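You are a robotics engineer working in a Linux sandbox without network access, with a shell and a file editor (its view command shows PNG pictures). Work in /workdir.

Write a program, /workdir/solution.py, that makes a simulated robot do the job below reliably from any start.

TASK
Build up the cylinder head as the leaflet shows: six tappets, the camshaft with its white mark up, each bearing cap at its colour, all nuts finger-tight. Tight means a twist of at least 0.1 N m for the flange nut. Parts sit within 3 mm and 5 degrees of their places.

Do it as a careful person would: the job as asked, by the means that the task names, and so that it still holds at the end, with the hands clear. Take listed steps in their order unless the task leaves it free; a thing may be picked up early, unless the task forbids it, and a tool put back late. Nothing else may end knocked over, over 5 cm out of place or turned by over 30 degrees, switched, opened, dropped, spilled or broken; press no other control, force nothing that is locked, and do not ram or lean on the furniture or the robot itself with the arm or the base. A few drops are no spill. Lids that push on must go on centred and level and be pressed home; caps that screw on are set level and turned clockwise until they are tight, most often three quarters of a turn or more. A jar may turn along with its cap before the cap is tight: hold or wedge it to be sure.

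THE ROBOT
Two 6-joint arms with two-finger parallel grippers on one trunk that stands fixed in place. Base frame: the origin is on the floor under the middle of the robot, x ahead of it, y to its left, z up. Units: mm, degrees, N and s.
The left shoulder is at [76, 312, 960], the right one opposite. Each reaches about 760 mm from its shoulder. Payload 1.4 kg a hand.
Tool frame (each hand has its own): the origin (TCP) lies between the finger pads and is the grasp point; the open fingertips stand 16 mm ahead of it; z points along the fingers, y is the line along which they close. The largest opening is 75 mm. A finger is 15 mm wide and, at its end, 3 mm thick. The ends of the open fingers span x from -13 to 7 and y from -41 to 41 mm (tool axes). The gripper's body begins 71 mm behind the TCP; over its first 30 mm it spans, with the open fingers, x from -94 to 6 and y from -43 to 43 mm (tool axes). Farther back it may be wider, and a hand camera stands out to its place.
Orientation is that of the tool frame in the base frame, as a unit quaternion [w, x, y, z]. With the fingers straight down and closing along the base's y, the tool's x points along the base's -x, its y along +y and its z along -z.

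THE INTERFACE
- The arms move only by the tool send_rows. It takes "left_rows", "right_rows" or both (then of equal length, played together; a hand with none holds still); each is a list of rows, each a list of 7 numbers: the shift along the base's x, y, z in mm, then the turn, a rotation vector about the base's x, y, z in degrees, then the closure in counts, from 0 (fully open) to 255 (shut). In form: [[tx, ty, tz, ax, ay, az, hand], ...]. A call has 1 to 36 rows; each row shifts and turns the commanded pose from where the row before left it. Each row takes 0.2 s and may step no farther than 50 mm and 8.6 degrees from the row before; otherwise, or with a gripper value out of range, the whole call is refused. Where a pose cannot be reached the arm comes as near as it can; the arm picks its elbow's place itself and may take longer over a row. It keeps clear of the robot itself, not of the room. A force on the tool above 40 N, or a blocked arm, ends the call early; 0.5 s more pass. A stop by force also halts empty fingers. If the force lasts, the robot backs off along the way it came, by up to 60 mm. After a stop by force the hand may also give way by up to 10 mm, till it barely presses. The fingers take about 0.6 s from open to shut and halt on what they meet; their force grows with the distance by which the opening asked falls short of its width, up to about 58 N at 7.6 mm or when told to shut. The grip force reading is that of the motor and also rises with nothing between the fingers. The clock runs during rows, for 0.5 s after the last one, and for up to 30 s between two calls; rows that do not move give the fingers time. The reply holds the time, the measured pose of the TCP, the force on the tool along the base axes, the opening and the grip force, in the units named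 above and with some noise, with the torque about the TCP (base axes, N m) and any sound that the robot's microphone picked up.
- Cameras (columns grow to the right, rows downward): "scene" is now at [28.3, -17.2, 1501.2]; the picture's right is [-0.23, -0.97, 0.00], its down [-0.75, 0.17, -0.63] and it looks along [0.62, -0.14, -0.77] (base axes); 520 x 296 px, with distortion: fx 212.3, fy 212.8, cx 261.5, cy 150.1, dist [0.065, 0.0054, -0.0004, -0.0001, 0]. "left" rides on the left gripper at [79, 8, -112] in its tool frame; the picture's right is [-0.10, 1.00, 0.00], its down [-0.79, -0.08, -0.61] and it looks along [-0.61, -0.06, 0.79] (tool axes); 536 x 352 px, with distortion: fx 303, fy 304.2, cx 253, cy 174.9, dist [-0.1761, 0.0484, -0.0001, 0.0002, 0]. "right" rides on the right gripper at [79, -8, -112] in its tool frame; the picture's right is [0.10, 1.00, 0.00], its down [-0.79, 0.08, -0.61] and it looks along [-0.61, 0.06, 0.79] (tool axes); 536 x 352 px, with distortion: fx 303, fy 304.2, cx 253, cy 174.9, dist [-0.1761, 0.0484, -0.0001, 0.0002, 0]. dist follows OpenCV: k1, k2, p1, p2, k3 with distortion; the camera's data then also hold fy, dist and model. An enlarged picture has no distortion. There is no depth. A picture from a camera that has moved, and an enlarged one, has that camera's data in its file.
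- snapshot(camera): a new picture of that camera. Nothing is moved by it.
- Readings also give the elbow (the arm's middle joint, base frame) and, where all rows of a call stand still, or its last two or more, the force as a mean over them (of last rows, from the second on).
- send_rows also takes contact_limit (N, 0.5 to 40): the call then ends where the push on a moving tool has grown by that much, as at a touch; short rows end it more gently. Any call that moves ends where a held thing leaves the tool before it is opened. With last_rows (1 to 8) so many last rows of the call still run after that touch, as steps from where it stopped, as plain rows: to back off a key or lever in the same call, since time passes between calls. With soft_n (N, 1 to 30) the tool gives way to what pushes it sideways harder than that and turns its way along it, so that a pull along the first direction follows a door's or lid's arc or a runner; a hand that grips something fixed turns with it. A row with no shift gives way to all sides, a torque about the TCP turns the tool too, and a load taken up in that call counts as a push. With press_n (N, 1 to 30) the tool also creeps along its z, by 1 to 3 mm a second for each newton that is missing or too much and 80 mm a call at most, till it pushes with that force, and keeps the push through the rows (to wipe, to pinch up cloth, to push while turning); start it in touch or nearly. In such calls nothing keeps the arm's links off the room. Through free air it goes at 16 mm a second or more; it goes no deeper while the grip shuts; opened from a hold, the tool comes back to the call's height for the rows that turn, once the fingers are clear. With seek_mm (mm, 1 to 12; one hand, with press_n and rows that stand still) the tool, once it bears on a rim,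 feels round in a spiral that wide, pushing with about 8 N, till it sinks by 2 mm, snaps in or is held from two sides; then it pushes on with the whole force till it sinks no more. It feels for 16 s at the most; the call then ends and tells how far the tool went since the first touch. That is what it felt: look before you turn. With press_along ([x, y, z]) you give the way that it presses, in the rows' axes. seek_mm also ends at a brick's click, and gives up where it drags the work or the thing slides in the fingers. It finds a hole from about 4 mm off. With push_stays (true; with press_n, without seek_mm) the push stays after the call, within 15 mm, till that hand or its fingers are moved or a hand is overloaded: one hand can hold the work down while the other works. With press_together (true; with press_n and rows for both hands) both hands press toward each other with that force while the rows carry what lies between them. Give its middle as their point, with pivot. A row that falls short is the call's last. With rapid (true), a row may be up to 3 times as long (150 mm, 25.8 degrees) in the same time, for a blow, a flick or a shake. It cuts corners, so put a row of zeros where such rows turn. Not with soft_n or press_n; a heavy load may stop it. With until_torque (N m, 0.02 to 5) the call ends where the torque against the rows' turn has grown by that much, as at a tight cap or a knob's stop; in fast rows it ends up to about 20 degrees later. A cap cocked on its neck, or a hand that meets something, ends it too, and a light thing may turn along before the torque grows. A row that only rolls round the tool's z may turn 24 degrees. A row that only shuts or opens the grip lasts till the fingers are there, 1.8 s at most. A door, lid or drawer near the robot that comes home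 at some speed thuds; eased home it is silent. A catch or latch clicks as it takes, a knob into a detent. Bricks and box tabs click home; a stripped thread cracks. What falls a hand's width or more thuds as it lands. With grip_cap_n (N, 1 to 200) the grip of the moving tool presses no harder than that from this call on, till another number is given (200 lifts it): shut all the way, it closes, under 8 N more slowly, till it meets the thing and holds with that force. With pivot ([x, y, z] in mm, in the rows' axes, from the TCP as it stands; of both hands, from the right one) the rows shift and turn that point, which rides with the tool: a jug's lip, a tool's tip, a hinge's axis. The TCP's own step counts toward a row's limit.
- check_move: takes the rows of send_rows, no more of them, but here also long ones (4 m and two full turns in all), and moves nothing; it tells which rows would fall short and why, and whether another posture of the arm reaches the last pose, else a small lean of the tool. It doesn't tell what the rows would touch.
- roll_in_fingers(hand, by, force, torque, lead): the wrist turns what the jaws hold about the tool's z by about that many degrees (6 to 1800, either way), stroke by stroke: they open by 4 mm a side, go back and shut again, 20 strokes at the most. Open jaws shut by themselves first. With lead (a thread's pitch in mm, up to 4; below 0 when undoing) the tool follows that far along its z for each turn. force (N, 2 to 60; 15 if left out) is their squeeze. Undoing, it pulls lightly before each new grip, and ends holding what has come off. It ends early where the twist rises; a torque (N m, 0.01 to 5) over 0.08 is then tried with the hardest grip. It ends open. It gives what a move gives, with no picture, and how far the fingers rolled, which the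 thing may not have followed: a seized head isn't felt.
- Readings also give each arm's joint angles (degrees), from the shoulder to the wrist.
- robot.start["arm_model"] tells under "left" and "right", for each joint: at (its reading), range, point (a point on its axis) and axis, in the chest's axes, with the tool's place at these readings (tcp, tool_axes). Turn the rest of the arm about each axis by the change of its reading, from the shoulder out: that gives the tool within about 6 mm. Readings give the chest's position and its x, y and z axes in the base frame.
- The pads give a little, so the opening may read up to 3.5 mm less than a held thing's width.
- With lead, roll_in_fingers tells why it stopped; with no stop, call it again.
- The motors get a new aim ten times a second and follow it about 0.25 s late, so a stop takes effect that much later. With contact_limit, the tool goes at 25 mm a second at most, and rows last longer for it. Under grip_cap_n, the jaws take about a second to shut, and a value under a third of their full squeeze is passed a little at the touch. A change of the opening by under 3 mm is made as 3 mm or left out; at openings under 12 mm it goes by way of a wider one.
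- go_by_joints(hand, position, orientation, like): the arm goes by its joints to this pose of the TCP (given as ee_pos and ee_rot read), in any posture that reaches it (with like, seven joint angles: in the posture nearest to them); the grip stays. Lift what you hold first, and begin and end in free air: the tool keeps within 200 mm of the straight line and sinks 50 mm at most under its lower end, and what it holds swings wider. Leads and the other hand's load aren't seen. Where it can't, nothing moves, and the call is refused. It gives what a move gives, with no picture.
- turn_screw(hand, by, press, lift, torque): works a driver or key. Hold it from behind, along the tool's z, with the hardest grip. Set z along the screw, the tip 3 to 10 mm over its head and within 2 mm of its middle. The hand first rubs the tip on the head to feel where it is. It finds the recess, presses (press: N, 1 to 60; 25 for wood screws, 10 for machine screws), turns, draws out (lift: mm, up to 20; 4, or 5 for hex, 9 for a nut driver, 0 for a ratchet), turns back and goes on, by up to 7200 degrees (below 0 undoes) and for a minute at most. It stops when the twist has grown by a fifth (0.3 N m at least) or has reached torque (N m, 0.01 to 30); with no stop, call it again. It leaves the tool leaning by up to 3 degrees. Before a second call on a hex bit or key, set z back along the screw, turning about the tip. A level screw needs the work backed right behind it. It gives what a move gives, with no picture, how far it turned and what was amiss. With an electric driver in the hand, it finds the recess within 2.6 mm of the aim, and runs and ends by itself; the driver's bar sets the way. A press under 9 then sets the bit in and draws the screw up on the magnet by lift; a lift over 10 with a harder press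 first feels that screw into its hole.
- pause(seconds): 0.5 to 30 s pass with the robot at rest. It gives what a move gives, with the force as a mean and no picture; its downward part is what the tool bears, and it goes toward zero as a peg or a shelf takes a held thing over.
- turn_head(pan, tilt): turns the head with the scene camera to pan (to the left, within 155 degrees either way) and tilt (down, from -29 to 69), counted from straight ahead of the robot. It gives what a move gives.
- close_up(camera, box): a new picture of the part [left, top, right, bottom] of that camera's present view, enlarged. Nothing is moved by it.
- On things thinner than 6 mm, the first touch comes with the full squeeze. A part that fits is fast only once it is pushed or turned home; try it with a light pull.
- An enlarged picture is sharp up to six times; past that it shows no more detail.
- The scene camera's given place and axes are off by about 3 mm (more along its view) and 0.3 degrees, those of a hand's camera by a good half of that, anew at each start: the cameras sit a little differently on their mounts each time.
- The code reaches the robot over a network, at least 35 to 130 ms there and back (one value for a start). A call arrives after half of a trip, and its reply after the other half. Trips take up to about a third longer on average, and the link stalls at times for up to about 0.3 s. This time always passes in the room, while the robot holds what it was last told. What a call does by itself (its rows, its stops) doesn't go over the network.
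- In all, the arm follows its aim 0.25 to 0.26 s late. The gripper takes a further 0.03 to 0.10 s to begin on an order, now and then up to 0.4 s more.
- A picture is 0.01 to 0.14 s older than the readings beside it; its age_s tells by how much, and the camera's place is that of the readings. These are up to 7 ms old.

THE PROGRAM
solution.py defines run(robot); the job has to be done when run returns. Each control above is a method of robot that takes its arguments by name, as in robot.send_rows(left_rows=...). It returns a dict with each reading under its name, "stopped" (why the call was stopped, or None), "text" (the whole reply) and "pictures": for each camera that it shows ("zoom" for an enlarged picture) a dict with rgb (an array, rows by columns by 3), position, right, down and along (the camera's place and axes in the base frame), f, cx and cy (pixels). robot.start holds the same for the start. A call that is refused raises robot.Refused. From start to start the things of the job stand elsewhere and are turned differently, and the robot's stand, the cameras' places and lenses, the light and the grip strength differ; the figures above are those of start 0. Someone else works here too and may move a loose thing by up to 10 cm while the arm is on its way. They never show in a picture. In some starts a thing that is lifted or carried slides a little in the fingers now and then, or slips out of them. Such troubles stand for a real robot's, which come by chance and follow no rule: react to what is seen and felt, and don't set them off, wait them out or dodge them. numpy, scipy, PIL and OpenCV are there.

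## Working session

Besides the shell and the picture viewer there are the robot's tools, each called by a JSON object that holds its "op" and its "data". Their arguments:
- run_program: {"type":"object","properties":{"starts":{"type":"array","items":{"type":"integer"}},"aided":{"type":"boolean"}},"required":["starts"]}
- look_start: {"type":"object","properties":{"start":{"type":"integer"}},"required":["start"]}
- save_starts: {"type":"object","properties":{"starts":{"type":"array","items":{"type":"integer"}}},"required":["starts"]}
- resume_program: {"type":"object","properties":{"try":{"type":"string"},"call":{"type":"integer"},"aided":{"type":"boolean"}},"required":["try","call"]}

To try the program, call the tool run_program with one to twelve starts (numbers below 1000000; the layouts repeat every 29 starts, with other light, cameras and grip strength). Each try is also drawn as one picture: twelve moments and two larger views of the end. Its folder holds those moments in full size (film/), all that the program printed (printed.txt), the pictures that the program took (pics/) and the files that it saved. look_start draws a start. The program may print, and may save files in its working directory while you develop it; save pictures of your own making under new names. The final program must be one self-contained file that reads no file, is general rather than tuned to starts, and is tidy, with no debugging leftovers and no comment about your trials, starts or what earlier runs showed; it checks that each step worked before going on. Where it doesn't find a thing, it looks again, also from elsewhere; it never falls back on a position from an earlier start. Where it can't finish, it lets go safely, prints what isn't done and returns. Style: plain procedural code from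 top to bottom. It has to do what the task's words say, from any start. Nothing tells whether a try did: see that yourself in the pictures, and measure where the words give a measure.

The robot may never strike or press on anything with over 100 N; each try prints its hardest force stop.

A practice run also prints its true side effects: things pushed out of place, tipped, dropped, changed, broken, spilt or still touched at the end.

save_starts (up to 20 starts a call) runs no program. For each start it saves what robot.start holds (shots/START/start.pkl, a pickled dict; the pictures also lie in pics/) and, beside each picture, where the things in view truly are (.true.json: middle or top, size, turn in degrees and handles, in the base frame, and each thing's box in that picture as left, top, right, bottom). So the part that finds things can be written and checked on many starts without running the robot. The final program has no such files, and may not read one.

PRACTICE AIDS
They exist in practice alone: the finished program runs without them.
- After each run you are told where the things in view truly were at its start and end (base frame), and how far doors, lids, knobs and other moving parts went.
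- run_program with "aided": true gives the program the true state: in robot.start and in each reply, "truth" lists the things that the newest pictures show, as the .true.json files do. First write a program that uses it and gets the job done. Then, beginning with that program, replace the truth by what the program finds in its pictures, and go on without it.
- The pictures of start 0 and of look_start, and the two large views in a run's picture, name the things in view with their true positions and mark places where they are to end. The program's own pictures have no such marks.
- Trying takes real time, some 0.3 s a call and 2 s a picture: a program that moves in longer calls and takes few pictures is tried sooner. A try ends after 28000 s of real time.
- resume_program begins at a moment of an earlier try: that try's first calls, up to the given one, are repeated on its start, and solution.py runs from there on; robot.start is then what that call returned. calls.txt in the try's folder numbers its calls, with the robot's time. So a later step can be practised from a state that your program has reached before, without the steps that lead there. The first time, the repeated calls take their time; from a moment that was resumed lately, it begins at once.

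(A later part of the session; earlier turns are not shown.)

```bash
cd /workdir && ls src && wc -l src/* && cat mk.sh && cat src/1_kin.py
```

```text
1_kin.py
2_move.py
3_see.py
4_models.py
5_survey.py
5b_parts.py
6_plan.py
7_handle.py
8_nuts.py
9_job.py
   227 src/1_kin.py
   225 src/2_move.py
   211 src/3_see.py
   231 src/4_models.py
    86 src/5_survey.py
   270 src/5b_parts.py
   344 src/6_plan.py
   239 src/7_handle.py
    91 src/8_nuts.py
   171 src/9_job.py
  2095 total
#!/bin/bash
# mk.sh [experiment.py]: builds lib.py (dev import) and solution.py
cd /workdir; cat src/[0-9]*.py > lib.py
if [ -n "$1" ]; then cat lib.py hooks.py $1 > solution.py; else cp lib.py solution.py; fi
python3 -c "import solution"
"""Builds up the cylinder head: six tappets, the camshaft, three bearing caps, six nuts.

Places are given in the head's frame: origin in the middle of its deck, z up, y toward
the red bearing. A pose is a 4x4 matrix. Units are mm and degrees.
"""
import itertools
from collections import Counter

import cv2
import numpy as np
from scipy.spatial.transform import Rotation

HANDS = {'left': 1, 'right': -1}
TABLE, PLATE = -88.0, -82.0
LOW = np.array([-148, -88, 22, -88, 2, -118.0])
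HIGH = np.array([173, 118, 175, 88, 178, 118.0])
OPEN = 75.0

world = {}
arms = {hand: {} for hand in HANDS}


class Trouble(Exception):
    """A step did not work out."""


# ---------------------------------------------------------------- poses

def shift(x, y=None, z=None):
    T = np.eye(4)
    T[:3, 3] = x if y is None else (x, y, z)
    return T


def spin(axis, degrees):
    """Turn about a coordinate axis; an array of angles gives an array of poses."""
    a = np.radians(degrees)
    i, j = (axis + 1) % 3, (axis + 2) % 3
    T = np.zeros(np.shape(a) + (4, 4))
    T[..., axis, axis] = T[..., 3, 3] = 1
    T[..., i, i] = T[..., j, j] = np.cos(a)
    T[..., j, i] = np.sin(a)
    T[..., i, j] = -np.sin(a)
    return T


def pose(six):
    """Pose from a shift and a rotation vector."""
    T = shift(six[:3])
    T[:3, :3] = cv2.Rodrigues(np.radians(np.array(six[3:], float)))[0]
    return T


def six(T):
    """Shift and rotation vector of a pose."""
    return np.r_[T[:3, 3], Rotation.from_matrix(T[:3, :3]).as_rotvec(degrees=True)]


def step_between(A, B):
    """Shift and turn from pose A to pose B, along the outer frame's axes."""
    return np.r_[B[:3, 3] - A[:3, 3], six(B @ inv(A))[3:]]


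def inv(T):
    return np.linalg.inv(T)


def apply(T, points):
    return np.asarray(points, float) @ np.swapaxes(T[..., :3, :3], -1, -2) + (
        T[..., None, :3, 3] if np.ndim(points) > 1 else T[..., :3, 3])


def heading(T):
    return np.degrees(np.arctan2(T[1, 0], T[0, 0]))


def lean(T):
    """How far a pose's z axis is from upright."""
    return np.degrees(np.arccos(np.clip(T[..., 2, 2], -1, 1)))


def wrap(degrees, period=360):
    return (degrees + period / 2) % period - period / 2


def reach(azimuth, tilt):
    """Tool orientation: fingers down, then tilted toward the azimuth; they close level."""
    return spin(2, azimuth) @ spin(1, 180 - np.asarray(tilt, float))


# ---------------------------------------------------------------- kinematics

def frames(hand, q):
    """Poses of the six joints and the tool in the base frame."""
    s, q = HANDS[hand], np.asarray(q, float)
    chain = (((60, 300 * s, 960), 2, -s * q[..., 0]), ((20, 0, 0), 1, q[..., 1]),
             ((0, 0, 264), 1, q[..., 2]), ((-60, 0, 245), 1, q[..., 3]),
             ((0, 0, 74), 0, s * (90 - q[..., 4])), ((0, 0, 35.3), 2, -s * q[..., 5]))
    T, out = np.eye(4), []
    for offset, axis, angle in chain:
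        T = T @ shift(offset) @ spin(axis, angle)
        out.append(T)
    return np.stack(out + [T @ shift(44, 0, 131)], -3)


def forward(hand, q):
    return frames(hand, q)[..., 6, :, :]


def inverse(hand, T):
    """Joint angles for tool poses in the base frame; NaN where the arm is too short."""
    s = HANDS[hand]
    wrist = apply(T, (-44, 0, -166.3)) - (60, 300 * s, 960)
    yaw = np.degrees(np.arctan2(wrist[..., 1], wrist[..., 0]))
    M = spin(2, -yaw) @ T
    pitch = np.arctan2(M[..., 0, 2], M[..., 2, 2]) % (2 * np.pi)
    r = np.hypot(wrist[..., 0], wrist[..., 1]) - 20 - 74 * np.sin(pitch)
    z = wrist[..., 2] - 74 * np.cos(pitch)
    upper, fore, crank = 264, np.hypot(60, 245), np.arctan2(60, 245)
    with np.errstate(invalid='ignore'):
        bend = np.arccos((r * r + z * z - upper ** 2 - fore ** 2) / (2 * upper * fore))
    shoulder = np.arctan2(r, z) - np.arctan2(fore * np.sin(bend), upper + fore * np.cos(bend))
    return np.degrees(np.stack([
        -s * np.radians(yaw), shoulder, bend + crank, pitch - shoulder - bend - crank,
        np.pi / 2 + s * np.arcsin(np.clip(M[..., 1, 2], -1, 1)),
        -s * np.arctan2(M[..., 1, 0], M[..., 1, 1])], -1))


def joint_axes(hand, F):
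    s = HANDS[hand]
    return np.stack([sign * F[..., j, :3, axis] for j, (axis, sign) in
                     enumerate(((2, -s), (1, 1), (1, 1), (1, 1), (0, -s), (2, -s)))], -2)


def jacobian(hand, q, point=(0, 0, 0)):
    """Shift of a point of the tool, and the tool's turn, per degree of each joint."""
    F = frames(hand, q)
    axes, levers = joint_axes(hand, F), apply(F[..., 6, :, :], point)[..., None, :] - F[..., :6, :3, 3]
    return np.swapaxes(np.concatenate([np.radians(np.cross(axes, levers)), axes], -1), -1, -2)


def gravity_torques(hand, q, load):
    """Rough torque (N m) of the arm's weight and a load (kg) on each joint."""
    F = frames(hand, q)
    at = F[..., :3, 3]
    masses = (((at[..., 1, :] + at[..., 2, :]) / 2, 1.2, 1), ((at[..., 2, :] + at[..., 3, :]) / 2, 1.0, 2),
              (at[..., 4, :], 0.5, 3), (apply(F[..., 6, :, :], (-40, 0, -110)), 1.0, 5), (at[..., 6, :], load, 5))
    moment = sum(np.cross(centre[..., None, :] - at[..., :6, :], (0, 0, -0.00981 * kg))
                 * (np.arange(6) <= last)[:, None] for centre, kg, last in masses)
    return (moment * joint_axes(hand, F)).sum(-1)


# ---------------------------------------------------------------- where the hand truly is
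# The motors' readings are off. Each arm has a vector of errors, which every sight of
# the head refines: joint offsets, joint give per N m, the base's place, the camera's
# mount, small joint offsets that hold only near the present posture, and a trim: a fixed
# shift of the tool that comes about by one linear step in the joints, and so overshoots
# where the arm is nearly stretched.

ERROR_MEAN = np.r_[0, -0.4, -0.5, 0, 0, 0, 0, 0.07, 0.14, 0.25, 0.5, 0.5, 0, 0, 0, 0, -0.4, 0, np.zeros(15)]
ERROR_SPREAD = np.r_[0.8, 1, 1, 3.5, 2, 3, 0.01, 0.03, 0.04, 0.15, 0.3, 0.3, [4] * 3, [0.4] * 3,
                     [0.4] * 3, [0.25] * 3, 0.06, 0.06, 0.08, 0.1, 0.1, 0.1, [25] * 3]
PLACE, LOCAL, TRIM = slice(12, 18), slice(24, 30), slice(30, 33)
PROBES = 0.01 * np.eye(len(ERROR_MEAN))


def trimmed(hand, q, errors):
    scale = np.repeat((np.degrees(0.001), 1), 3)
    J = jacobian(hand, q) * scale[:, None]
    pull = inv(J @ np.swapaxes(J, -1, -2) + 0.012 ** 2 * np.eye(6)) @ (scale * np.r_[errors[TRIM], 0, 0, 0])
    return q + (pull[..., None] * J).sum(-2)


def elbow(hand, q):
    """The elbow's angle, less what the trim takes from the reach that it has left."""
    return q[..., 2] - np.abs(trimmed(hand, q, arms[hand]['errors']) - q)[..., 2]


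def joint_errors(hand, q, errors):
    return errors[:6] + errors[LOCAL] + errors[6:12] * gravity_torques(hand, q, arms[hand]['load'])


def base_pose(errors):
    return world['base'] @ shift(0, 0, 960) @ pose(errors[PLACE]) @ shift(0, 0, -960)


def tool_pose(hand, q=None, errors=None):
    """True pose of the tool for these motor angles (the present ones if left out)."""
    errors = arms[hand]['errors'] if errors is None else errors
    q = trimmed(hand, arms[hand]['q'] if q is None else q, errors)
    return base_pose(errors) @ forward(hand, q + joint_errors(hand, q, errors))


def first_errors(hand):
    """An arm's errors before any sight, and their covariance: with the tool hanging over the table the trim cancels them."""
    q, doubt = inverse(hand, shift(420, 300 * HANDS[hand], 880) @ reach(0, 0)), np.diag(ERROR_SPREAD ** 2)
    off, *probes = [(tool_pose(hand, q, ERROR_MEAN + d) - forward(hand, q))[:3, 3] for d in (0, *PROBES)]
    J = (probes - off).T / 0.01
    J[:, PLACE] = 0
    gain = doubt @ J.T @ inv(J @ doubt @ J.T + 4 ** 2 * np.eye(3))
    return ERROR_MEAN - gain @ off, doubt - gain @ J @ doubt


def camera_pose(hand, errors=None):
    errors = arms[hand]['errors'] if errors is None else errors
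    return tool_pose(hand, None, errors) @ pose(errors[18:24]) @ arms[hand]['mount']


def joints_for(hand, T):
    """Motor angles that truly bring the tool to the pose (or poses) T; NaN where there are none."""
    errors = arms[hand]['errors']
    q = inverse(hand, inv(base_pose(errors)) @ T.reshape(-1, 4, 4))
    wanted = forward(hand, q - joint_errors(hand, q - joint_errors(hand, q, errors), errors))
    asked, amiss = shift(-errors[TRIM]) @ wanted, np.isfinite(q[:, 2])
    for _ in range(15):
        got = forward(hand, trimmed(hand, inverse(hand, asked[amiss]), errors))
        asked[amiss] = wanted[amiss] @ inv(got) @ asked[amiss]
        amiss[amiss] = np.abs(got - wanted[amiss]).max((1, 2)) > 0.1
        if not amiss.any():
            break
    asked[amiss] = np.nan
    return inverse(hand, asked).reshape(T.shape[:-2] + (6,))


def joint_room(q):
    """Degrees to the nearest joint limit; negative where there is no such posture."""
    return np.nan_to_num(np.minimum(q - LOW, HIGH - q).min(-1), nan=-99)
```

```bash
cd /workdir && cat src/2_move.py
```

```text
# ---------------------------------------------------------------- moving
# Each joint is a spring that sticks until its command leads it by a degree or so. All
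# moves are therefore made in joint angles, with that lead added, and only then turned
# into rows. The smallest steps are made by short kicks, or by a shaking that dies away.

STIFFNESS = np.array([1.4, 1.4, 1.4, 0.175, 0.175, 0.175])
LEAD = np.array([0.3, 1.45, 0.6, 0.7, 0.65, 0.5])
KICK = np.array([0.75, 2.2, 1.2, 1.1, 1.2, 0.8])
SHAKEN = np.array([True, False, False, False, True, True])
BACKLASH = np.array([0.15, 0, 0, 0, 0.12, 0.1])
HEAVY = 0.3


def read_pose(reply, hand):
    T = shift(reply[hand + '_ee_pos'])
    T[:3, :3] = Rotation.from_quat(np.roll(reply[hand + '_ee_rot'], -1)).as_matrix()
    return T


def note(reply):
    """Takes in a reply's readings. The tool's pose refines the coarser joint angles."""
    for hand, arm in arms.items():
        q = np.delete(reply[hand + '_joint angles'], 2)
        weight = np.array([1 / 0.08] * 3 + [1 / 0.06] * 3)
        A = np.vstack([jacobian(hand, q) * weight[:, None], np.eye(6) / 0.03])
        miss = step_between(forward(hand, q), read_pose(reply, hand)) * weight
        q = arm['read'] = q + np.linalg.lstsq(A, np.r_[miss, np.zeros(6)], rcond=None)[0]
        q = np.clip(arm.get('q', q), q - BACKLASH, q + BACKLASH)
        keep = np.ones(len(PROBES))
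        keep[LOCAL] = np.exp(-np.abs(q - arm.get('q', q)).sum() / 12)
        arm['errors'] = arm['errors'] * keep
        arm['doubt'] = arm['doubt'] * np.outer(keep, keep) + np.diag((1 - keep ** 2) * ERROR_SPREAD ** 2)
        arm.update(q=q, gap=reply[hand + '_finger_gap'], force=np.array(reply[hand + '_wrist_force']))
    return reply


def hold(hand, part):
    arms[hand].update(part=part, load=KINDS[part['kind']]['kg'] if part else 0)


def rows_for(hand, commands):
    """Rows that take the commanded posture through (joint angles, opening) pairs.

    The robot rounds each row, so what is lost by that is carried on to the next."""
    arm, rows = arms[hand], []
    for q, gap in commands:
        probe = forward(hand, np.linspace(arm['aim'], q, 6))
        steps = np.array([step_between(a, b) for a, b in zip(probe, probe[1:])])
        longest = 5 * max(np.linalg.norm(steps[:, :3], axis=1).max() / 45, np.linalg.norm(steps[:, 3:], axis=1).max() / 8)
        poses = forward(hand, np.linspace(arm['aim'], q, int(longest) + 2))
        for a, b in zip(poses, poses[1:]):
            step = step_between(a, b) + arm['owed']
            row = np.r_[step[:3].round(1), step[3:].round(2)]
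            rows.append([*row.tolist(), int(round(np.clip(255 * (1 - gap / OPEN), 0, 255)))])
            arm['owed'] = step - row
        arm['aim'], arm['asked'] = q, gap
    return rows


def send(hand, commands, **options):
    """Runs the commands, and makes sure that they ran out and that nothing was lost."""
    arm = arms[hand]
    if not np.isfinite([q for q, _ in commands]).all():
        raise Trouble('the %s arm cannot reach that far' % hand)
    rows = rows_for(hand, commands)
    for first in range(0, len(rows), 36):
        reply = note(world['robot'].send_rows(**{hand + '_rows': rows[first:first + 36]}, **options))
        stop = reply['stopped'] or 'out of reach' * ('out of reach' in reply['text'])
        if stop:
            wanted, arm['aim'] = arm['aim'], arm['read']
            if 'blocked' in stop and 'row %d ' % len(rows) in stop and arrives_after_all(hand, wanted):
                stop = ''
        part = arm['part']
        if part and ('left the tool' in stop or arm['gap'] < 0.6 * KINDS[part['kind']]['width']):
            hold(hand, None)
            raise Trouble('the %s has slipped out' % part['name'])
        if stop:
            raise Trouble('the %s arm did not get there: %s' % (hand, stop))


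def arrives_after_all(hand, command):
    """Gives an arm that is told as blocked, though nothing pushes on it, the time to come to its command."""
    arm = arms[hand]
    if np.linalg.norm(arm['force']) > 20:
        return False
    go_by_joints(hand, command)
    note(world['robot'].pause(seconds=4))
    return np.abs(resting(hand, arm['q']) - command).max() < 5


def lead_for(hand, q, force, point):
    """The lead with which the joints exert a force (N) at a point of the tool."""
    return np.degrees(jacobian(hand, q, point)[:3].T @ force) / 1000 / STIFFNESS


def resting(hand, q):
    """The command that holds a posture with no joint about to slip."""
    arm = arms[hand]
    return q + arm['lead'].mean(0) + lead_for(hand, q, (0, 0, 9.81 * arm['load']), arm['load_at'])


def slackened(hand, q):
    """The resting command, let down a little where it would lead so far that the arm counted as blocked."""
    command = resting(hand, q)
    lead = np.linalg.norm((forward(hand, command) - forward(hand, q))[:3, 3])
    return command + np.clip((lead - 66) / 22, 0, 0.6) * LEAD * (0, 1, 1, 1, 0, 0)


def follow(hand, path, gap=None, free=True, rest=1, regrip=None, **options):
    """Follows a path of motor angles; in free air it also learns each joint's lead.

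    The fingers go to `regrip` before the arm starts, or to `gap` while it moves."""
    arm = arms[hand]
    wanted, path = path, list(np.clip(path, np.minimum(LOW + 1, arm['q']), np.maximum(HIGH - 1, arm['q'])))
    if not (np.abs(np.subtract(wanted, path)) < 4).all():
        raise Trouble('the %s arm cannot reach that far' % hand)
    ways = np.diff([arm['q']] + list(path), axis=0)
    commands = [resting(hand, q) + np.clip(way / 0.05, -1, 1) * (arm['lead'][1] - arm['lead'][0]) / 2 for q, way in zip(path, ways)]
    gap = next(value for value in (regrip, gap, arm['asked']) if value is not None)
    commands += commands[-1:] * rest
    if arm['load'] > HEAVY:
        commands += [commands[-1], slackened(hand, path[-1])]
    send(hand, [(q, gap) for q in [arm['aim']] * (regrip is not None) + commands], **options)
    for j in np.flatnonzero(np.abs(ways[-3:].sum(0)) > 1.5) if free else ():
        arm['lead'][int(ways[-1, j] > 0), j] += np.clip(0.3 * (path[-1][j] - arm['q'][j]), -0.25, 0.25)
    usual = np.array([-LEAD, LEAD])
    arm['lead'] = np.clip(arm['lead'], usual - 0.9 * LEAD, usual + 0.9 * LEAD)


def calm(hand):
    """Waits till an arm has stopped swinging."""
    for _ in range(8):
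        before = tool_pose(hand)
        note(world['robot'].pause(seconds=0.5))
        if np.linalg.norm((tool_pose(hand) - before)[:3, 3]) < 0.6:
            return


def straight(start, end, stride):
    """Poses along the straight way to `end`, at most `stride` mm apart."""
    step = step_between(start, end)
    n = int(max(np.linalg.norm(step[:3]), 6 * np.linalg.norm(step[3:])) / stride) + 1
    return np.array([shift(start[:3, 3]) @ pose(step * k / n) @ shift(-start[:3, 3]) @ start for k in range(1, n + 1)])


def line(hand, T, stride=20, **options):
    """Moves the tool along a straight line to the pose T."""
    follow(hand, list(joints_for(hand, straight(tool_pose(hand), T, stride))), **options)


def nudge(hand, change):
    """Turns the joints by small angles, and learns from how far they went."""
    arm = arms[hand]
    goal, way, side = arm['q'] + change, np.sign(change), (change > 0).astype(int)
    shaken = (change != 0) & SHAKEN
    kicked = (change != 0) & ~SHAKEN & (np.abs(change) < 0.7)
    commands = np.tile(resting(hand, goal - change * kicked), (17 if shaken.any() else 5, 1))
    commands[-1] = slackened(hand, goal - change * kicked)
    commands[:4] += ~kicked * ~shaken * way * (arm['lead'][1] - arm['lead'][0]) / 2
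    commands[0] += kicked * way * (arm['kick'][side, range(6)] + np.abs(change) / 0.42)
    for k, size in enumerate(np.linspace(1.8, 0.8, len(commands) - 1)):
        commands[k] += shaken * KICK * size * np.cos(np.radians(90 * k + np.array((0, 0, 0, 0, 0, 90))))
    send(hand, [(command, arm['asked']) for command in commands])
    arm['q'] = np.where(shaken, arm['read'], arm['q'])
    for j, (short, went) in enumerate(zip(goal - arm['q'], arm['q'] - goal + change)):
        if SHAKEN[j]:
            arm['lead'][:, j] += 0.6 * shaken[j] * np.clip(short, -0.4, 0.4)
        elif not change[j] or (kicked[j] and way[j] * went < -0.1):
            arm['lead'][:, j] -= 0.8 * np.clip(went, -0.4, 0.4)
        elif kicked[j]:
            arm['kick'][side[j], j] = np.clip(arm['kick'][side[j], j] + 1.4 * way[j] * short, 0.4 * KICK[j], 2 * KICK[j])
        else:
            arm['lead'][:, j] += np.roll((0.6, 0.3), side[j]) * np.clip(short, -0.8, 0.8)


def miss_at(hand, T, point, glide):
    """What a point of the tool lacks to its place in pose T, and how the joints mend that.

    With `glide`, the height apart, it is what would be lacking after the shoulder alone
    had brought the point down."""
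    miss = step_between(tool_pose(hand) @ shift(point), T @ shift(point))
    J = np.kron(np.eye(2), world['base'][:3, :3]) @ jacobian(hand, arms[hand]['q'], point)
    slide = np.eye(6) - glide * np.outer(J[:, 1] / J[2, 1] * (1, 1, 0, 1, 1, 1), (0, 0, 1, 0, 0, 0))
    return slide @ miss, slide @ J


def settle(hand, T, slack, point=(0, 0, 0), hover=0, tries=8):
    """Nudges as few joints as will do till the tool is at pose T, or hovers that high over it.

    `slack` is what is allowed along each axis and about each. Returns the miss in slacks.
    The elbow is kept from drifting toward full stretch."""
    jitter = np.array([0.07, 0.25, 0.5, 0.1, 0.07, 0.12])
    slack, least = np.array(slack, float), np.inf
    bend = np.nan_to_num(joints_for(hand, shift(0, 0, hover) @ T)[2], nan=arms[hand]['q'][2])
    for attempt in range(tries + 1):
        miss, J = miss_at(hand, T, point, hover > 0)
        miss, J = (miss + (0, 0, hover, 0, 0, 0)) / slack, J / slack[:, None]
        size = np.linalg.norm(miss)
        least = min(least, size)
        if size < 1 or size > least + 3 or attempt == tries:
            return size
        miss, J = np.r_[miss, (bend - arms[hand]['q'][2]) / 3], np.vstack([J, np.eye(6)[2] / 3])
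        options = []
        for used in np.array(list(itertools.product((False, True), repeat=6)))[1:]:
            change = np.zeros(6)
            change[used] = np.linalg.lstsq(J[:, used], miss, rcond=None)[0]
            cost = ((J @ change - miss) ** 2).sum() + ((J * used * (jitter + 0.1 * np.abs(change))) ** 2).sum()
            options.append((cost + min(joint_room(arms[hand]['q'] + change), 0) ** 2, change))
        nudge(hand, min(options, key=lambda option: option[0])[1])


def go_by_joints(hand, q):
    """A move after which the commanded posture is known exactly."""
    T = forward(hand, q)
    note(world['robot'].go_by_joints(hand=hand, position=T[:3, 3].tolist(), like=np.insert(q, 2, 0).tolist(),
                                     orientation=np.roll(Rotation.from_matrix(T[:3, :3]).as_quat(), 1).tolist()))
    arms[hand]['aim'] = q


def set_fingers(hand, gap, force=None):
    options = {} if force is None else {'grip_cap_n': force}
    send(hand, [(arms[hand]['aim'], gap)], **options)
    return arms[hand]['gap']
```

```bash
cd /workdir && cat src/6_plan.py
```

```text
# ---------------------------------------------------------------- keeping clear

def block(a, b, spacing):
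    """Points on the faces of the box with these opposite corners."""
    grid = np.stack(np.meshgrid(*[np.linspace(p, q, int(abs(p - q) / spacing) + 2) for p, q in zip(a, b)], indexing='ij'), -1)
    on_face = np.ones(grid.shape[:3], bool)
    on_face[1:-1, 1:-1, 1:-1] = False
    return grid[on_face]


def finger_points(gap, spacing):
    """Points round the sections of both fingers."""
    rows = []
    for z in np.r_[np.arange(15, -20, -spacing), np.arange(-20, -71, -2 * spacing)]:
        back, front, thick = (np.interp(-z, [-section[0] for section in FINGER], [section[k] for section in FINGER]) for k in (1, 2, 3))
        ring = np.array([(back, 0, z), (back, thick, z), (front, thick, z), (front, 0, z), (back, 0, z)]) + (0, gap / 2, 0)
        step = spacing * (1 if z > -20 else 2)
        for a, b, apart in zip(ring, ring[1:], (5, step, 5, 2 * step)):
            rows.append(np.linspace(a, b, int(np.linalg.norm(b - a) / apart) + 1, endpoint=False))
    return np.vstack(rows + [row * (1, -1, 1) for row in rows])


BODY = np.vstack([block((-94, -43, -101), (6, 43, -71), 14), block((-84, -40, -205), (-4, 40, -101), 25)])
CAMERA = np.vstack([block((0, -5, -140), (75, 5, -120), 7.6),
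                    apply(shift(79, 0, -112) @ spin(1, -37.6), block((-12.5, -12.5, -25), (12.5, 12.5, 0), 6.3))])


def obstacles(without=None):
    """Everything that stands about, as pairs of a pose and a solid."""
    things = [(np.eye(4), HEAD_SOLIDS)] + list(world['fixtures'].values())
    things += [bulk(part) for part in world['parts'] if part is not without and part['state'] != 'held']
    return [(T, solid) for T, solids in things for solid in solids]


def clearance(points, around, thinnest=0):
    """For each set of points, its least distance (up to 30 mm) from the obstacles.

    These count as `thinnest` in radius at least, so that none slips between the points."""
    points = points.astype(np.float32)
    room = np.full(len(points), 30, np.float32)
    low, high = points.min(0), points.max(0)
    for T, (x, y, a, b, radius, bottom, top) in around:
        centre, radius = apply(T, (x, y, top)).astype(np.float32), max(radius, thinnest - max(a, b))
        extent = np.abs(T[:2, :2]) @ (a, b) + radius + 30
        near = (low[:, 2] < centre[2] + 30) & (low[:, :2] < centre[:2] + extent).all(1) & (high[:, :2] > centre[:2] - extent).all(1)
        if near.any():
            local = points[:, near] - centre
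            flat = np.maximum(np.abs(local[..., :2] @ T[:2, :2].astype(np.float32)) - np.float32((a, b)), 0)
            room = np.minimum(room, np.maximum(np.hypot(flat[..., 0], flat[..., 1]) - radius, local[..., 2]).min(1))
    return room


def hand_room(hand, poses, gap, around, spacing):
    """Clearance of the hand at these tool poses. The fingertips may come near the table."""
    bodies = ((apply(poses, BODY), 10), (apply(poses @ spin(2, 5.8 * HANDS[hand]), CAMERA), 0))
    room = np.min([np.minimum(clearance(body, around, thinnest), body[..., 2].min(1) - TABLE) for body, thinnest in bodies], 0) - 3
    fingers = apply(poses[room > 0], finger_points(gap, spacing))
    if len(fingers):
        room[room > 0] = np.min([room[room > 0], clearance(fingers, around), 8 * (fingers[..., 2].min(1) - TABLE)], 0)
    return room


def rising(hand, q, stride=20):
    """Postures ever higher than q: straight up while the arm is long enough, then by the shoulder."""
    path = [q]
    for _ in range(12):
        up = joints_for(hand, shift(0, 0, stride) @ tool_pose(hand, path[-1]))
        path.append(up if joint_room(up) > 3 and elbow(hand, up) > LOW[2] + 10 else path[-1] - (0, stride / 8, 0, 0, 0, 0))
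    return path


def over(hand, T, height):
    """The posture that high over the tool pose T."""
    q = joints_for(hand, T)
    if joint_room(q) < 1:
        raise Trouble('the %s arm cannot reach that far' % hand)
    return rising(hand, q, height / 4)[4]


def lift(hand, height=32):
    follow(hand, rising(hand, arms[hand]['q'], height / 4)[1:5], free=False)


def travel(hand, goal, gap=None):
    """Goes to a posture by the lowest way that is well clear of everything.

    An arm that ends nearly stretched swings, so it comes to rest some way over its goal first."""
    arm, around, stretched = arms[hand], obstacles(), elbow(hand, goal) < 45
    descent = rising(hand, goal, 10)[:4 * stretched + 1]
    up, down = rising(hand, arm['q']), rising(hand, descent[-1])
    best = (-np.inf,)
    for a, b in sorted(itertools.product((0, 1, 2, 4, 6, 9, 12), repeat=2), key=sum):
        poses = tool_pose(hand, np.linspace(up[a], down[b], int(np.abs(up[a] - down[b]).max() / 2.5) + 2))
        room = hand_room(hand, poses, max(arm['gap'], gap or 0), around, 8).min()
        if arm['part']:
            load = apply(poses @ arm['held'], np.vstack(hulls(arm['part']['kind'])))
            room = min(room, clearance(load, around).min(), load[..., 2].min() - TABLE)
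        best = max(best, (room, a, b))
        if room > 20:
            break
    room, a, b = best
    if room < 3:
        raise Trouble('the %s hand has no clear way' % hand)
    if a:
        follow(hand, up[1:a + 1], rest=0)
    slowing = [up[a] + share * (down[b] - up[a]) for share in (0.85, 0.93, 0.98) if np.abs(down[b] - up[a]).max() > 12]
    follow(hand, slowing + down[b::-1], gap)
    calm(hand)
    if stretched:
        follow(hand, descent[-2::-1])


# ---------------------------------------------------------------- choosing grips

def pinch(lowest, tilt, turn=0):
    """Tool pose that puts the fingertips over a point, their lowest corner at this height."""
    t = np.radians(tilt)
    return shift(0, 0, lowest + 5.6 * (np.cos(t) + abs(np.sin(t)))) @ reach(turn, tilt) @ shift(-0.3, 0, -9.4)


TILTS = (-20, -10, 0, 10, 20, 30, 38, 45, 50, 55)
# How deep a part is guided into its place before it is let go, and what it costs to make do with less.
SINKS = {'tappet': ((7, 0), (4, 4), (1, 11)), 'nut': ((5, 0),), 'cap': ((22, 0), (14, 4)), 'camshaft': ((7, 0),)}


def shaft_holds(roll):
    """Tool poses at the camshaft's point of balance, this far round from its mark, with their costs."""
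    return [(shift(0, 40, 0) @ spin(1, roll) @ pinch(-7, tilt, turn), abs(tilt - 20) / 12) for tilt in range(-10, 45, 10) for turn in (-90, 90)]


def grips(kind):
    """Ways to hold a part: the tool's pose in its frame, how deep it is guided in, and a cost."""
    steep = {tilt: max(0, tilt - 30) ** 2 / 40 for tilt in TILTS}
    if kind == 'tappet':
        return [(pinch(lowest, tilt), sink, cost + abs(tilt - 10) / 25 + steep[tilt] / 4) for tilt in TILTS
                for lowest, (sink, cost) in zip((13, 16, 18), SINKS[kind])] + [
            (pinch(lowest, tilt) @ shift(0, 0, -2.5), 1, 19) for lowest, tilt in ((17.5, 58), (19, 60))]
    if kind == 'nut':
        return [(pinch(4, tilt), 5, abs(tilt - 10) / 8 + steep[tilt] / 2) for tilt in TILTS]
    if kind == 'cap':
        return [(shift(np.clip((tilt - 21) / 6, -4, 3), 0, 0) @ pinch(9, tilt), sink, cost + abs(tilt - 10) / 12 + steep[tilt])
                for tilt in TILTS for sink, cost in SINKS[kind]]
    return [(grip, 7, cost + abs(roll) / 12) for roll in range(-50, 51, 10) for grip, cost in shaft_holds(roll)]


def sag(hand, q, kg):
    """How far a load draws the hand down."""
    torques = gravity_torques(hand, q, 1) - gravity_torques(hand, q, 0)
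    return kg * np.radians(torques ** 2 / STIFFNESS).sum(-1) / 0.00981


def pose_costs(hand, poses, gap, around, spacing, rise, kg=0):
    """How awkward tool poses are, by the joints' and the hand's room; inf where they can't be had."""
    cost, q, raised = np.full(poses.shape[:-2], np.inf), joints_for(hand, poses), joints_for(hand, shift(0, 0, rise) @ poses)
    joints = np.minimum(joint_room(q), joint_room(raised) + 3)
    bend = np.minimum(elbow(hand, q), elbow(hand, raised))
    ok = (joints > 5) & (bend > LOW[2] + 3)
    if ok.any():
        room = hand_room(hand, poses[ok], gap, around, spacing)
        stretch = (45 / (bend[ok] - 14)) ** 4 + (sag(hand, q[ok], kg) / 25) ** 2
        cost[ok] = np.where(room > 0.5, 12 / np.maximum(room, 0.5), np.inf) + 40 / joints[ok] + stretch
    for other, failed in world['failures']:
        cost += 10 * (other == hand) * (np.linalg.norm((poses - failed) * (1, 1, 1, 0.015), axis=(-1, -2)) < 0.5)
    return cost


def attitudes(kind, task):
    """Turns under which a part may be taken, put down or fitted, with their costs."""
    if kind == 'camshaft':
        ways = [(0, 0, 0)]
    elif kind == 'cap':
        ways = [(end + askew, 0, abs(askew) / 4) for end in (0, 180) for askew in ((0, -15, 15, -30, 30) if task == 'take' else (0,))]
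    else:
        rolls = (0, -4, 4) if (kind, task) == ('tappet', 'fit') else (0,)
        ways = [(turn, roll, abs(roll) / 2) for turn in range(0, 360, 10) for roll in rolls]
    turn, roll, cost = np.array(ways, float).T
    return spin(2, turn) @ spin(0, roll), cost


def width_of(kind, grip):
    """How wide a part is between the fingers, and how wide they open to take it."""
    width, pads = KINDS[kind]['width'], apply(grip, PADS)
    play = KINDS[kind]['opening'] - width
    if kind == 'cap':
        width, play = (np.abs(grip[:3, 1]) @ (66, 12, 13.5), play) if abs(pads[0]) < 15 else (np.abs(grip[:3, 1]).sum() * 14 + 4, 15)
    if kind == 'tappet' and abs(pads[2] - 12) > 13.5:
        play = 11
    return width, min(OPEN, width + play)


def grip_costs(hand, part, T, task, ways):
    """For each way to hold a part at pose T, its least cost and the part's turn for that."""
    kg, (turns, extra) = KINDS[part['kind']]['kg'], attitudes(part['kind'], task)
    turned = shift(T[:3, 3]) @ turns @ shift(-T[:3, 3]) @ T
    poses = np.array([shift(0, 0, -sink * (task == 'fit')) @ turned @ grip for grip, sink, _ in ways])
    width, opening = width_of(part['kind'], ways[0][0])
    if task == 'fit':
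        cost = pose_costs(hand, poses, width, obstacles(part), 2, ways[0][1] + 12, kg) + extra + [[way[2]] for way in ways]
    else:
        cost = pose_costs(hand, poses, opening, obstacles(part), 6, 25, kg) + extra
    return cost.min(1), inv(T) @ turned[cost.argmin(1)]


def free_spots(part):
    """Poses at which a part could wait on the table, the handiest first."""
    grid = [(x, y, 0) for x in range(270, 560, 45) for y in range(-330, 331, 55)]
    grid = apply(world['base'], sorted(grid, key=lambda spot: np.hypot(spot[0] - 370, 0.6 * spot[1]))) * (1, 1, 0) + (0, 0, TABLE)
    turns = {'cap': range(0, 180, 45), 'camshaft': range(0, 360, 30)}.get(part['kind'], [0])
    outline = arc((0, 0, 0), 35 if part['kind'] == 'cap' else 15, 8)[:, :3]
    around, spots = obstacles(part), []
    if part['kind'] == 'camshaft':
        outline = block((-10, -122, 0), (10, 149, 0), 15)
        spots.append(world['fixtures']['cradle'][0] @ shift(0, 0, 35) @ inv(SHAFT_ON_TABLE))
    for spot in grid[grid[:, 0] > FRONT_EDGE + 55]:
        poses = shift(spot) @ spin(2, turns)
        points = apply(poses, outline)
        spots += list(poses[(clearance(points, around) > 25) & (points[..., 0].min(1) > FRONT_EDGE + 20)])
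    return spots[:14 * len(turns)]


def cheapest(plans):
    """A plan is a cost, a part, a hand, the part's turn in the grip, the grip, and spots on
    the table where the part is to be put down for another grip, if there is need of that."""
    return min(plans, key=lambda plan: plan[0], default=(np.inf,))


def route(parts, mouth):
    """The easiest plan to bring one of the standing parts to the pose `mouth`."""
    ways = grips(parts[0]['kind'])
    fitting = {hand: 2 * grip_costs(hand, parts[0], mouth, 'fit', ways)[0] for hand in HANDS}
    taking = [(part, hand, *grip_costs(hand, part, part['pose'], 'take', ways)) for part in parts for hand in HANDS]
    taking = [(part, hand, costs + 6 * misses_at(part['kind'], part['pose']), turns) for part, hand, costs, turns in taking]
    plans = [((costs + fitting[hand])[k], part, hand, turns[k], ways[k][0], [])
             for part, hand, costs, turns in taking for k in [(costs + fitting[hand]).argmin()]]
    least, spots = min(costs.min() for costs in fitting.values()), free_spots(parts[0])
    for spot in spots if cheapest(plans)[0] > least + 12 and parts[0]['kind'] != 'camshaft' else ():
        there = {hand: grip_costs(hand, parts[0], spot, 'put', ways)[0] for hand in HANDS}
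        onward = 4 + min((there[hand] + fitting[hand]).min() for hand in HANDS)
        plans += [((costs + there[hand])[k] + onward + 8 * part.get('moves', 0), part, hand, turns[k], ways[k][0], [spot] + spots)
                  for part, hand, costs, turns in taking for k in [(costs + there[hand]).argmin()]]
    if spots and cheapest(plans)[0] > least + 30:
        cost, part, *rest = rescue(parts)
        plans.append((cost + least + 22 + 8 * part.get('moves', 0), part, *rest))
    return cheapest(plans)


# A fallen part is set upright by taking it with the hand tilted one way and letting it go with the hand tilted the other.
# The camshaft is rolled in the same way, in the sense in which its far lobes need not climb over their noses.
TIPS = np.arange(-40, 56, 5)


def still_to_do(kind, T):
    """The cost of what is left to do to a part that is let go in pose T."""
    if kind == 'camshaft':
        roll = np.degrees(np.arctan2(-T[..., 2, 0], T[..., 2, 2]))
        return np.abs((45 - roll) % 360 - 45) / 2 + 8 * (1 - T[..., 1, 1])
    return np.interp(lean(T), (0, 35, 60, 90, 120, 180), (0, 10, 45, 40, 55, 80)) + 60 * np.abs(T[..., 2, 0]) * (kind == 'cap')


def holds_on(kind, T):
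    """Where a part at pose T may be pinched: the point and the hand's azimuth. An upright cap can be had by either post too."""
    at = apply(T, (0, 0, 3)) if kind == 'nut' else middle(kind, T)
    if kind in ROUND:
        on_end = not 30 < lean(T) < 150
        return [(at, bearing(T[:2, 0 if on_end else 2]) + turn) for turn in range(0, 360, 5 if on_end else 15 if kind == 'nut' else 90)]
    posts = [(apply(T, (x, 0, 9)), heading(T) + turn + askew) for x, turn in ((-26, 0), (26, 180)) for askew in range(-36, 37, 12)]
    return [(at, heading(T) + turn) for turn in range(0, 360, 90)] + posts * bool(lean(T) < 12)


def any_grip(hand, part, T):
    """The grip from which a part, lying at pose T, is best set upright, after its cost."""
    kind, around, floor = part['kind'], obstacles(part), floor_of(part['kind'], T)
    if kind == 'camshaft':
        ways, costs = zip(*[(grip, cost + still_to_do(kind, spin(1, np.array((-30, 0, 30)) - roll)).min())
                            for roll in range(0, 360, 10) for grip, cost in shaft_holds(roll)])
        costs = pose_costs(hand, T @ np.array(ways), KINDS[kind]['opening'], around, 6, 25, KINDS[kind]['kg']) + costs
        return costs.min(), ways[costs.argmin()]
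    tips, options = np.radians(TIPS), []
    camera_clear = np.minimum(TABLE + 2.8 * (TIPS - 52), apply(T, hull(kind))[:, 2].max() - 6)
    for least in (1.5, 20) if kind == 'tappet' and not 30 < lean(T) < 150 else (1.5,):
        for at, azimuth in holds_on(kind, T):
            lowest = np.maximum(np.maximum(floor + least, camera_clear), at[2] - 5.6 * (np.cos(tips) + np.abs(np.sin(tips))))
            poses = shift(*at[:2], 0) @ spin(2, azimuth) @ np.array([pinch(low, tilt) for low, tilt in zip(lowest, TIPS)])
            ways = inv(T) @ poses
            x, y, z = ways[:, :3, 1].T
            askew = {'tappet': 30 * z, 'cap': 20 * x * y, 'nut': 60 * z * np.hypot(x, y)}[kind]
            costs = pose_costs(hand, poses, width_of(kind, ways[0])[1], around, 4, 25) + least + np.abs(askew)
            costs += still_to_do(kind, reach(0, TIPS[1:-2, None]) @ inv(ways)).min(0)
            options.append((costs.min(), ways[costs.argmin()]))
        if np.isfinite(cheapest(options)[0]):
            break
    return cheapest(options)


def rescue(parts):
    """The easiest plan to take one of the parts in any way, and leave it on a free spot as nearly upright as can be."""
    return cheapest([(cost, part, hand, np.eye(4), grip, free_spots(part)) for part in parts for hand in HANDS
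                     for cost, grip in [any_grip(hand, part, part['pose'])]])


def laid(kind, held, tilt):
    """The pose of a held part when the hand, at this tilt, lowers it onto a level face at the origin."""
    T = reach(0, tilt) @ held
    lowest = min(floor_of(kind, T), -pinch(1, tilt)[2, 3])
    return shift(*-middle(kind, T)[:2], -lowest) @ T


def landing(hand, spots):
    """The best pose in which to let the held part go, on the first spot if that is handy; else where it was taken."""
    part, held = arms[hand]['part'], arms[hand]['held']
    kind, options = part['kind'], []
    if kind == 'camshaft':
        lies = SHAFT_ON_TABLE @ spin(1, np.arange(0, 360, 10))
    else:
        lies = np.array([np.eye(4)] + [laid(kind, held, tilt) for tilt in TIPS])
    for rank, spot in enumerate(spots):
        poses = spot @ attitudes(kind, 'put')[0][:, None] @ lies
        costs = pose_costs(hand, shift(0, 0, 2) @ poses @ inv(held), width_of(kind, inv(held))[1], obstacles(), 6, 25, KINDS[kind]['kg'])
        costs += still_to_do(kind, poses) + 2 * (lean(lies) > 0) + 6 * (rank > 0)
        options += [(row.min(), T[row.argmin()]) for row, T in zip(costs, poses) if np.isfinite(row.min())]
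        if kind != 'camshaft' and any(cost < 12 for cost, _ in options):
            break
    options.sort(key=lambda option: option[0])
    if kind == 'camshaft':
        options = [(cost + min(route([dict(part, pose=T)], shift(0, 0, KINDS[kind]['mouth']))[0], 300), T) for cost, T in options[:24]]
    elif options and lean(options[0][1]) > 40:
        options = [(cost + min(min(any_grip(other, part, T)[0] for other in HANDS), 200), T) for cost, T in options[:150:3]]
    return min(options, key=lambda option: option[0], default=(0, part['pose']))[1]


def vantage(spot):
    """The hand and posture from which a camera best looks past the head at a spot on the table."""
    ways = np.array([shift(*spot, TABLE) @ reach(azimuth, tilt) @ shift(-np.array(ahead)) for azimuth in range(-90, 91, 15)
                     for tilt in range(-20, 41, 10) for ahead in ((-40, 0, 190), (-15, 0, 140), (-90, 0, 190))])
    options = []
    for hand in HANDS:
        eyes = (ways @ arms[hand]['mount'])[:, :3, 3]
        hidden = [behind_head((*spot, TABLE - 25), eye) for eye in eyes]
        costs = 3 * pose_costs(hand, ways, OPEN, obstacles(), 8, 20) + np.linalg.norm(eyes[:, :2] - spot, axis=1) / 30 + 50 * np.array(hidden)
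        options.append((costs.min(), hand, joints_for(hand, ways[costs.argmin()])))
    cost, hand, q = min(options, key=lambda option: option[0])
    return (hand, q) if cost < 50 else (None, None)
```

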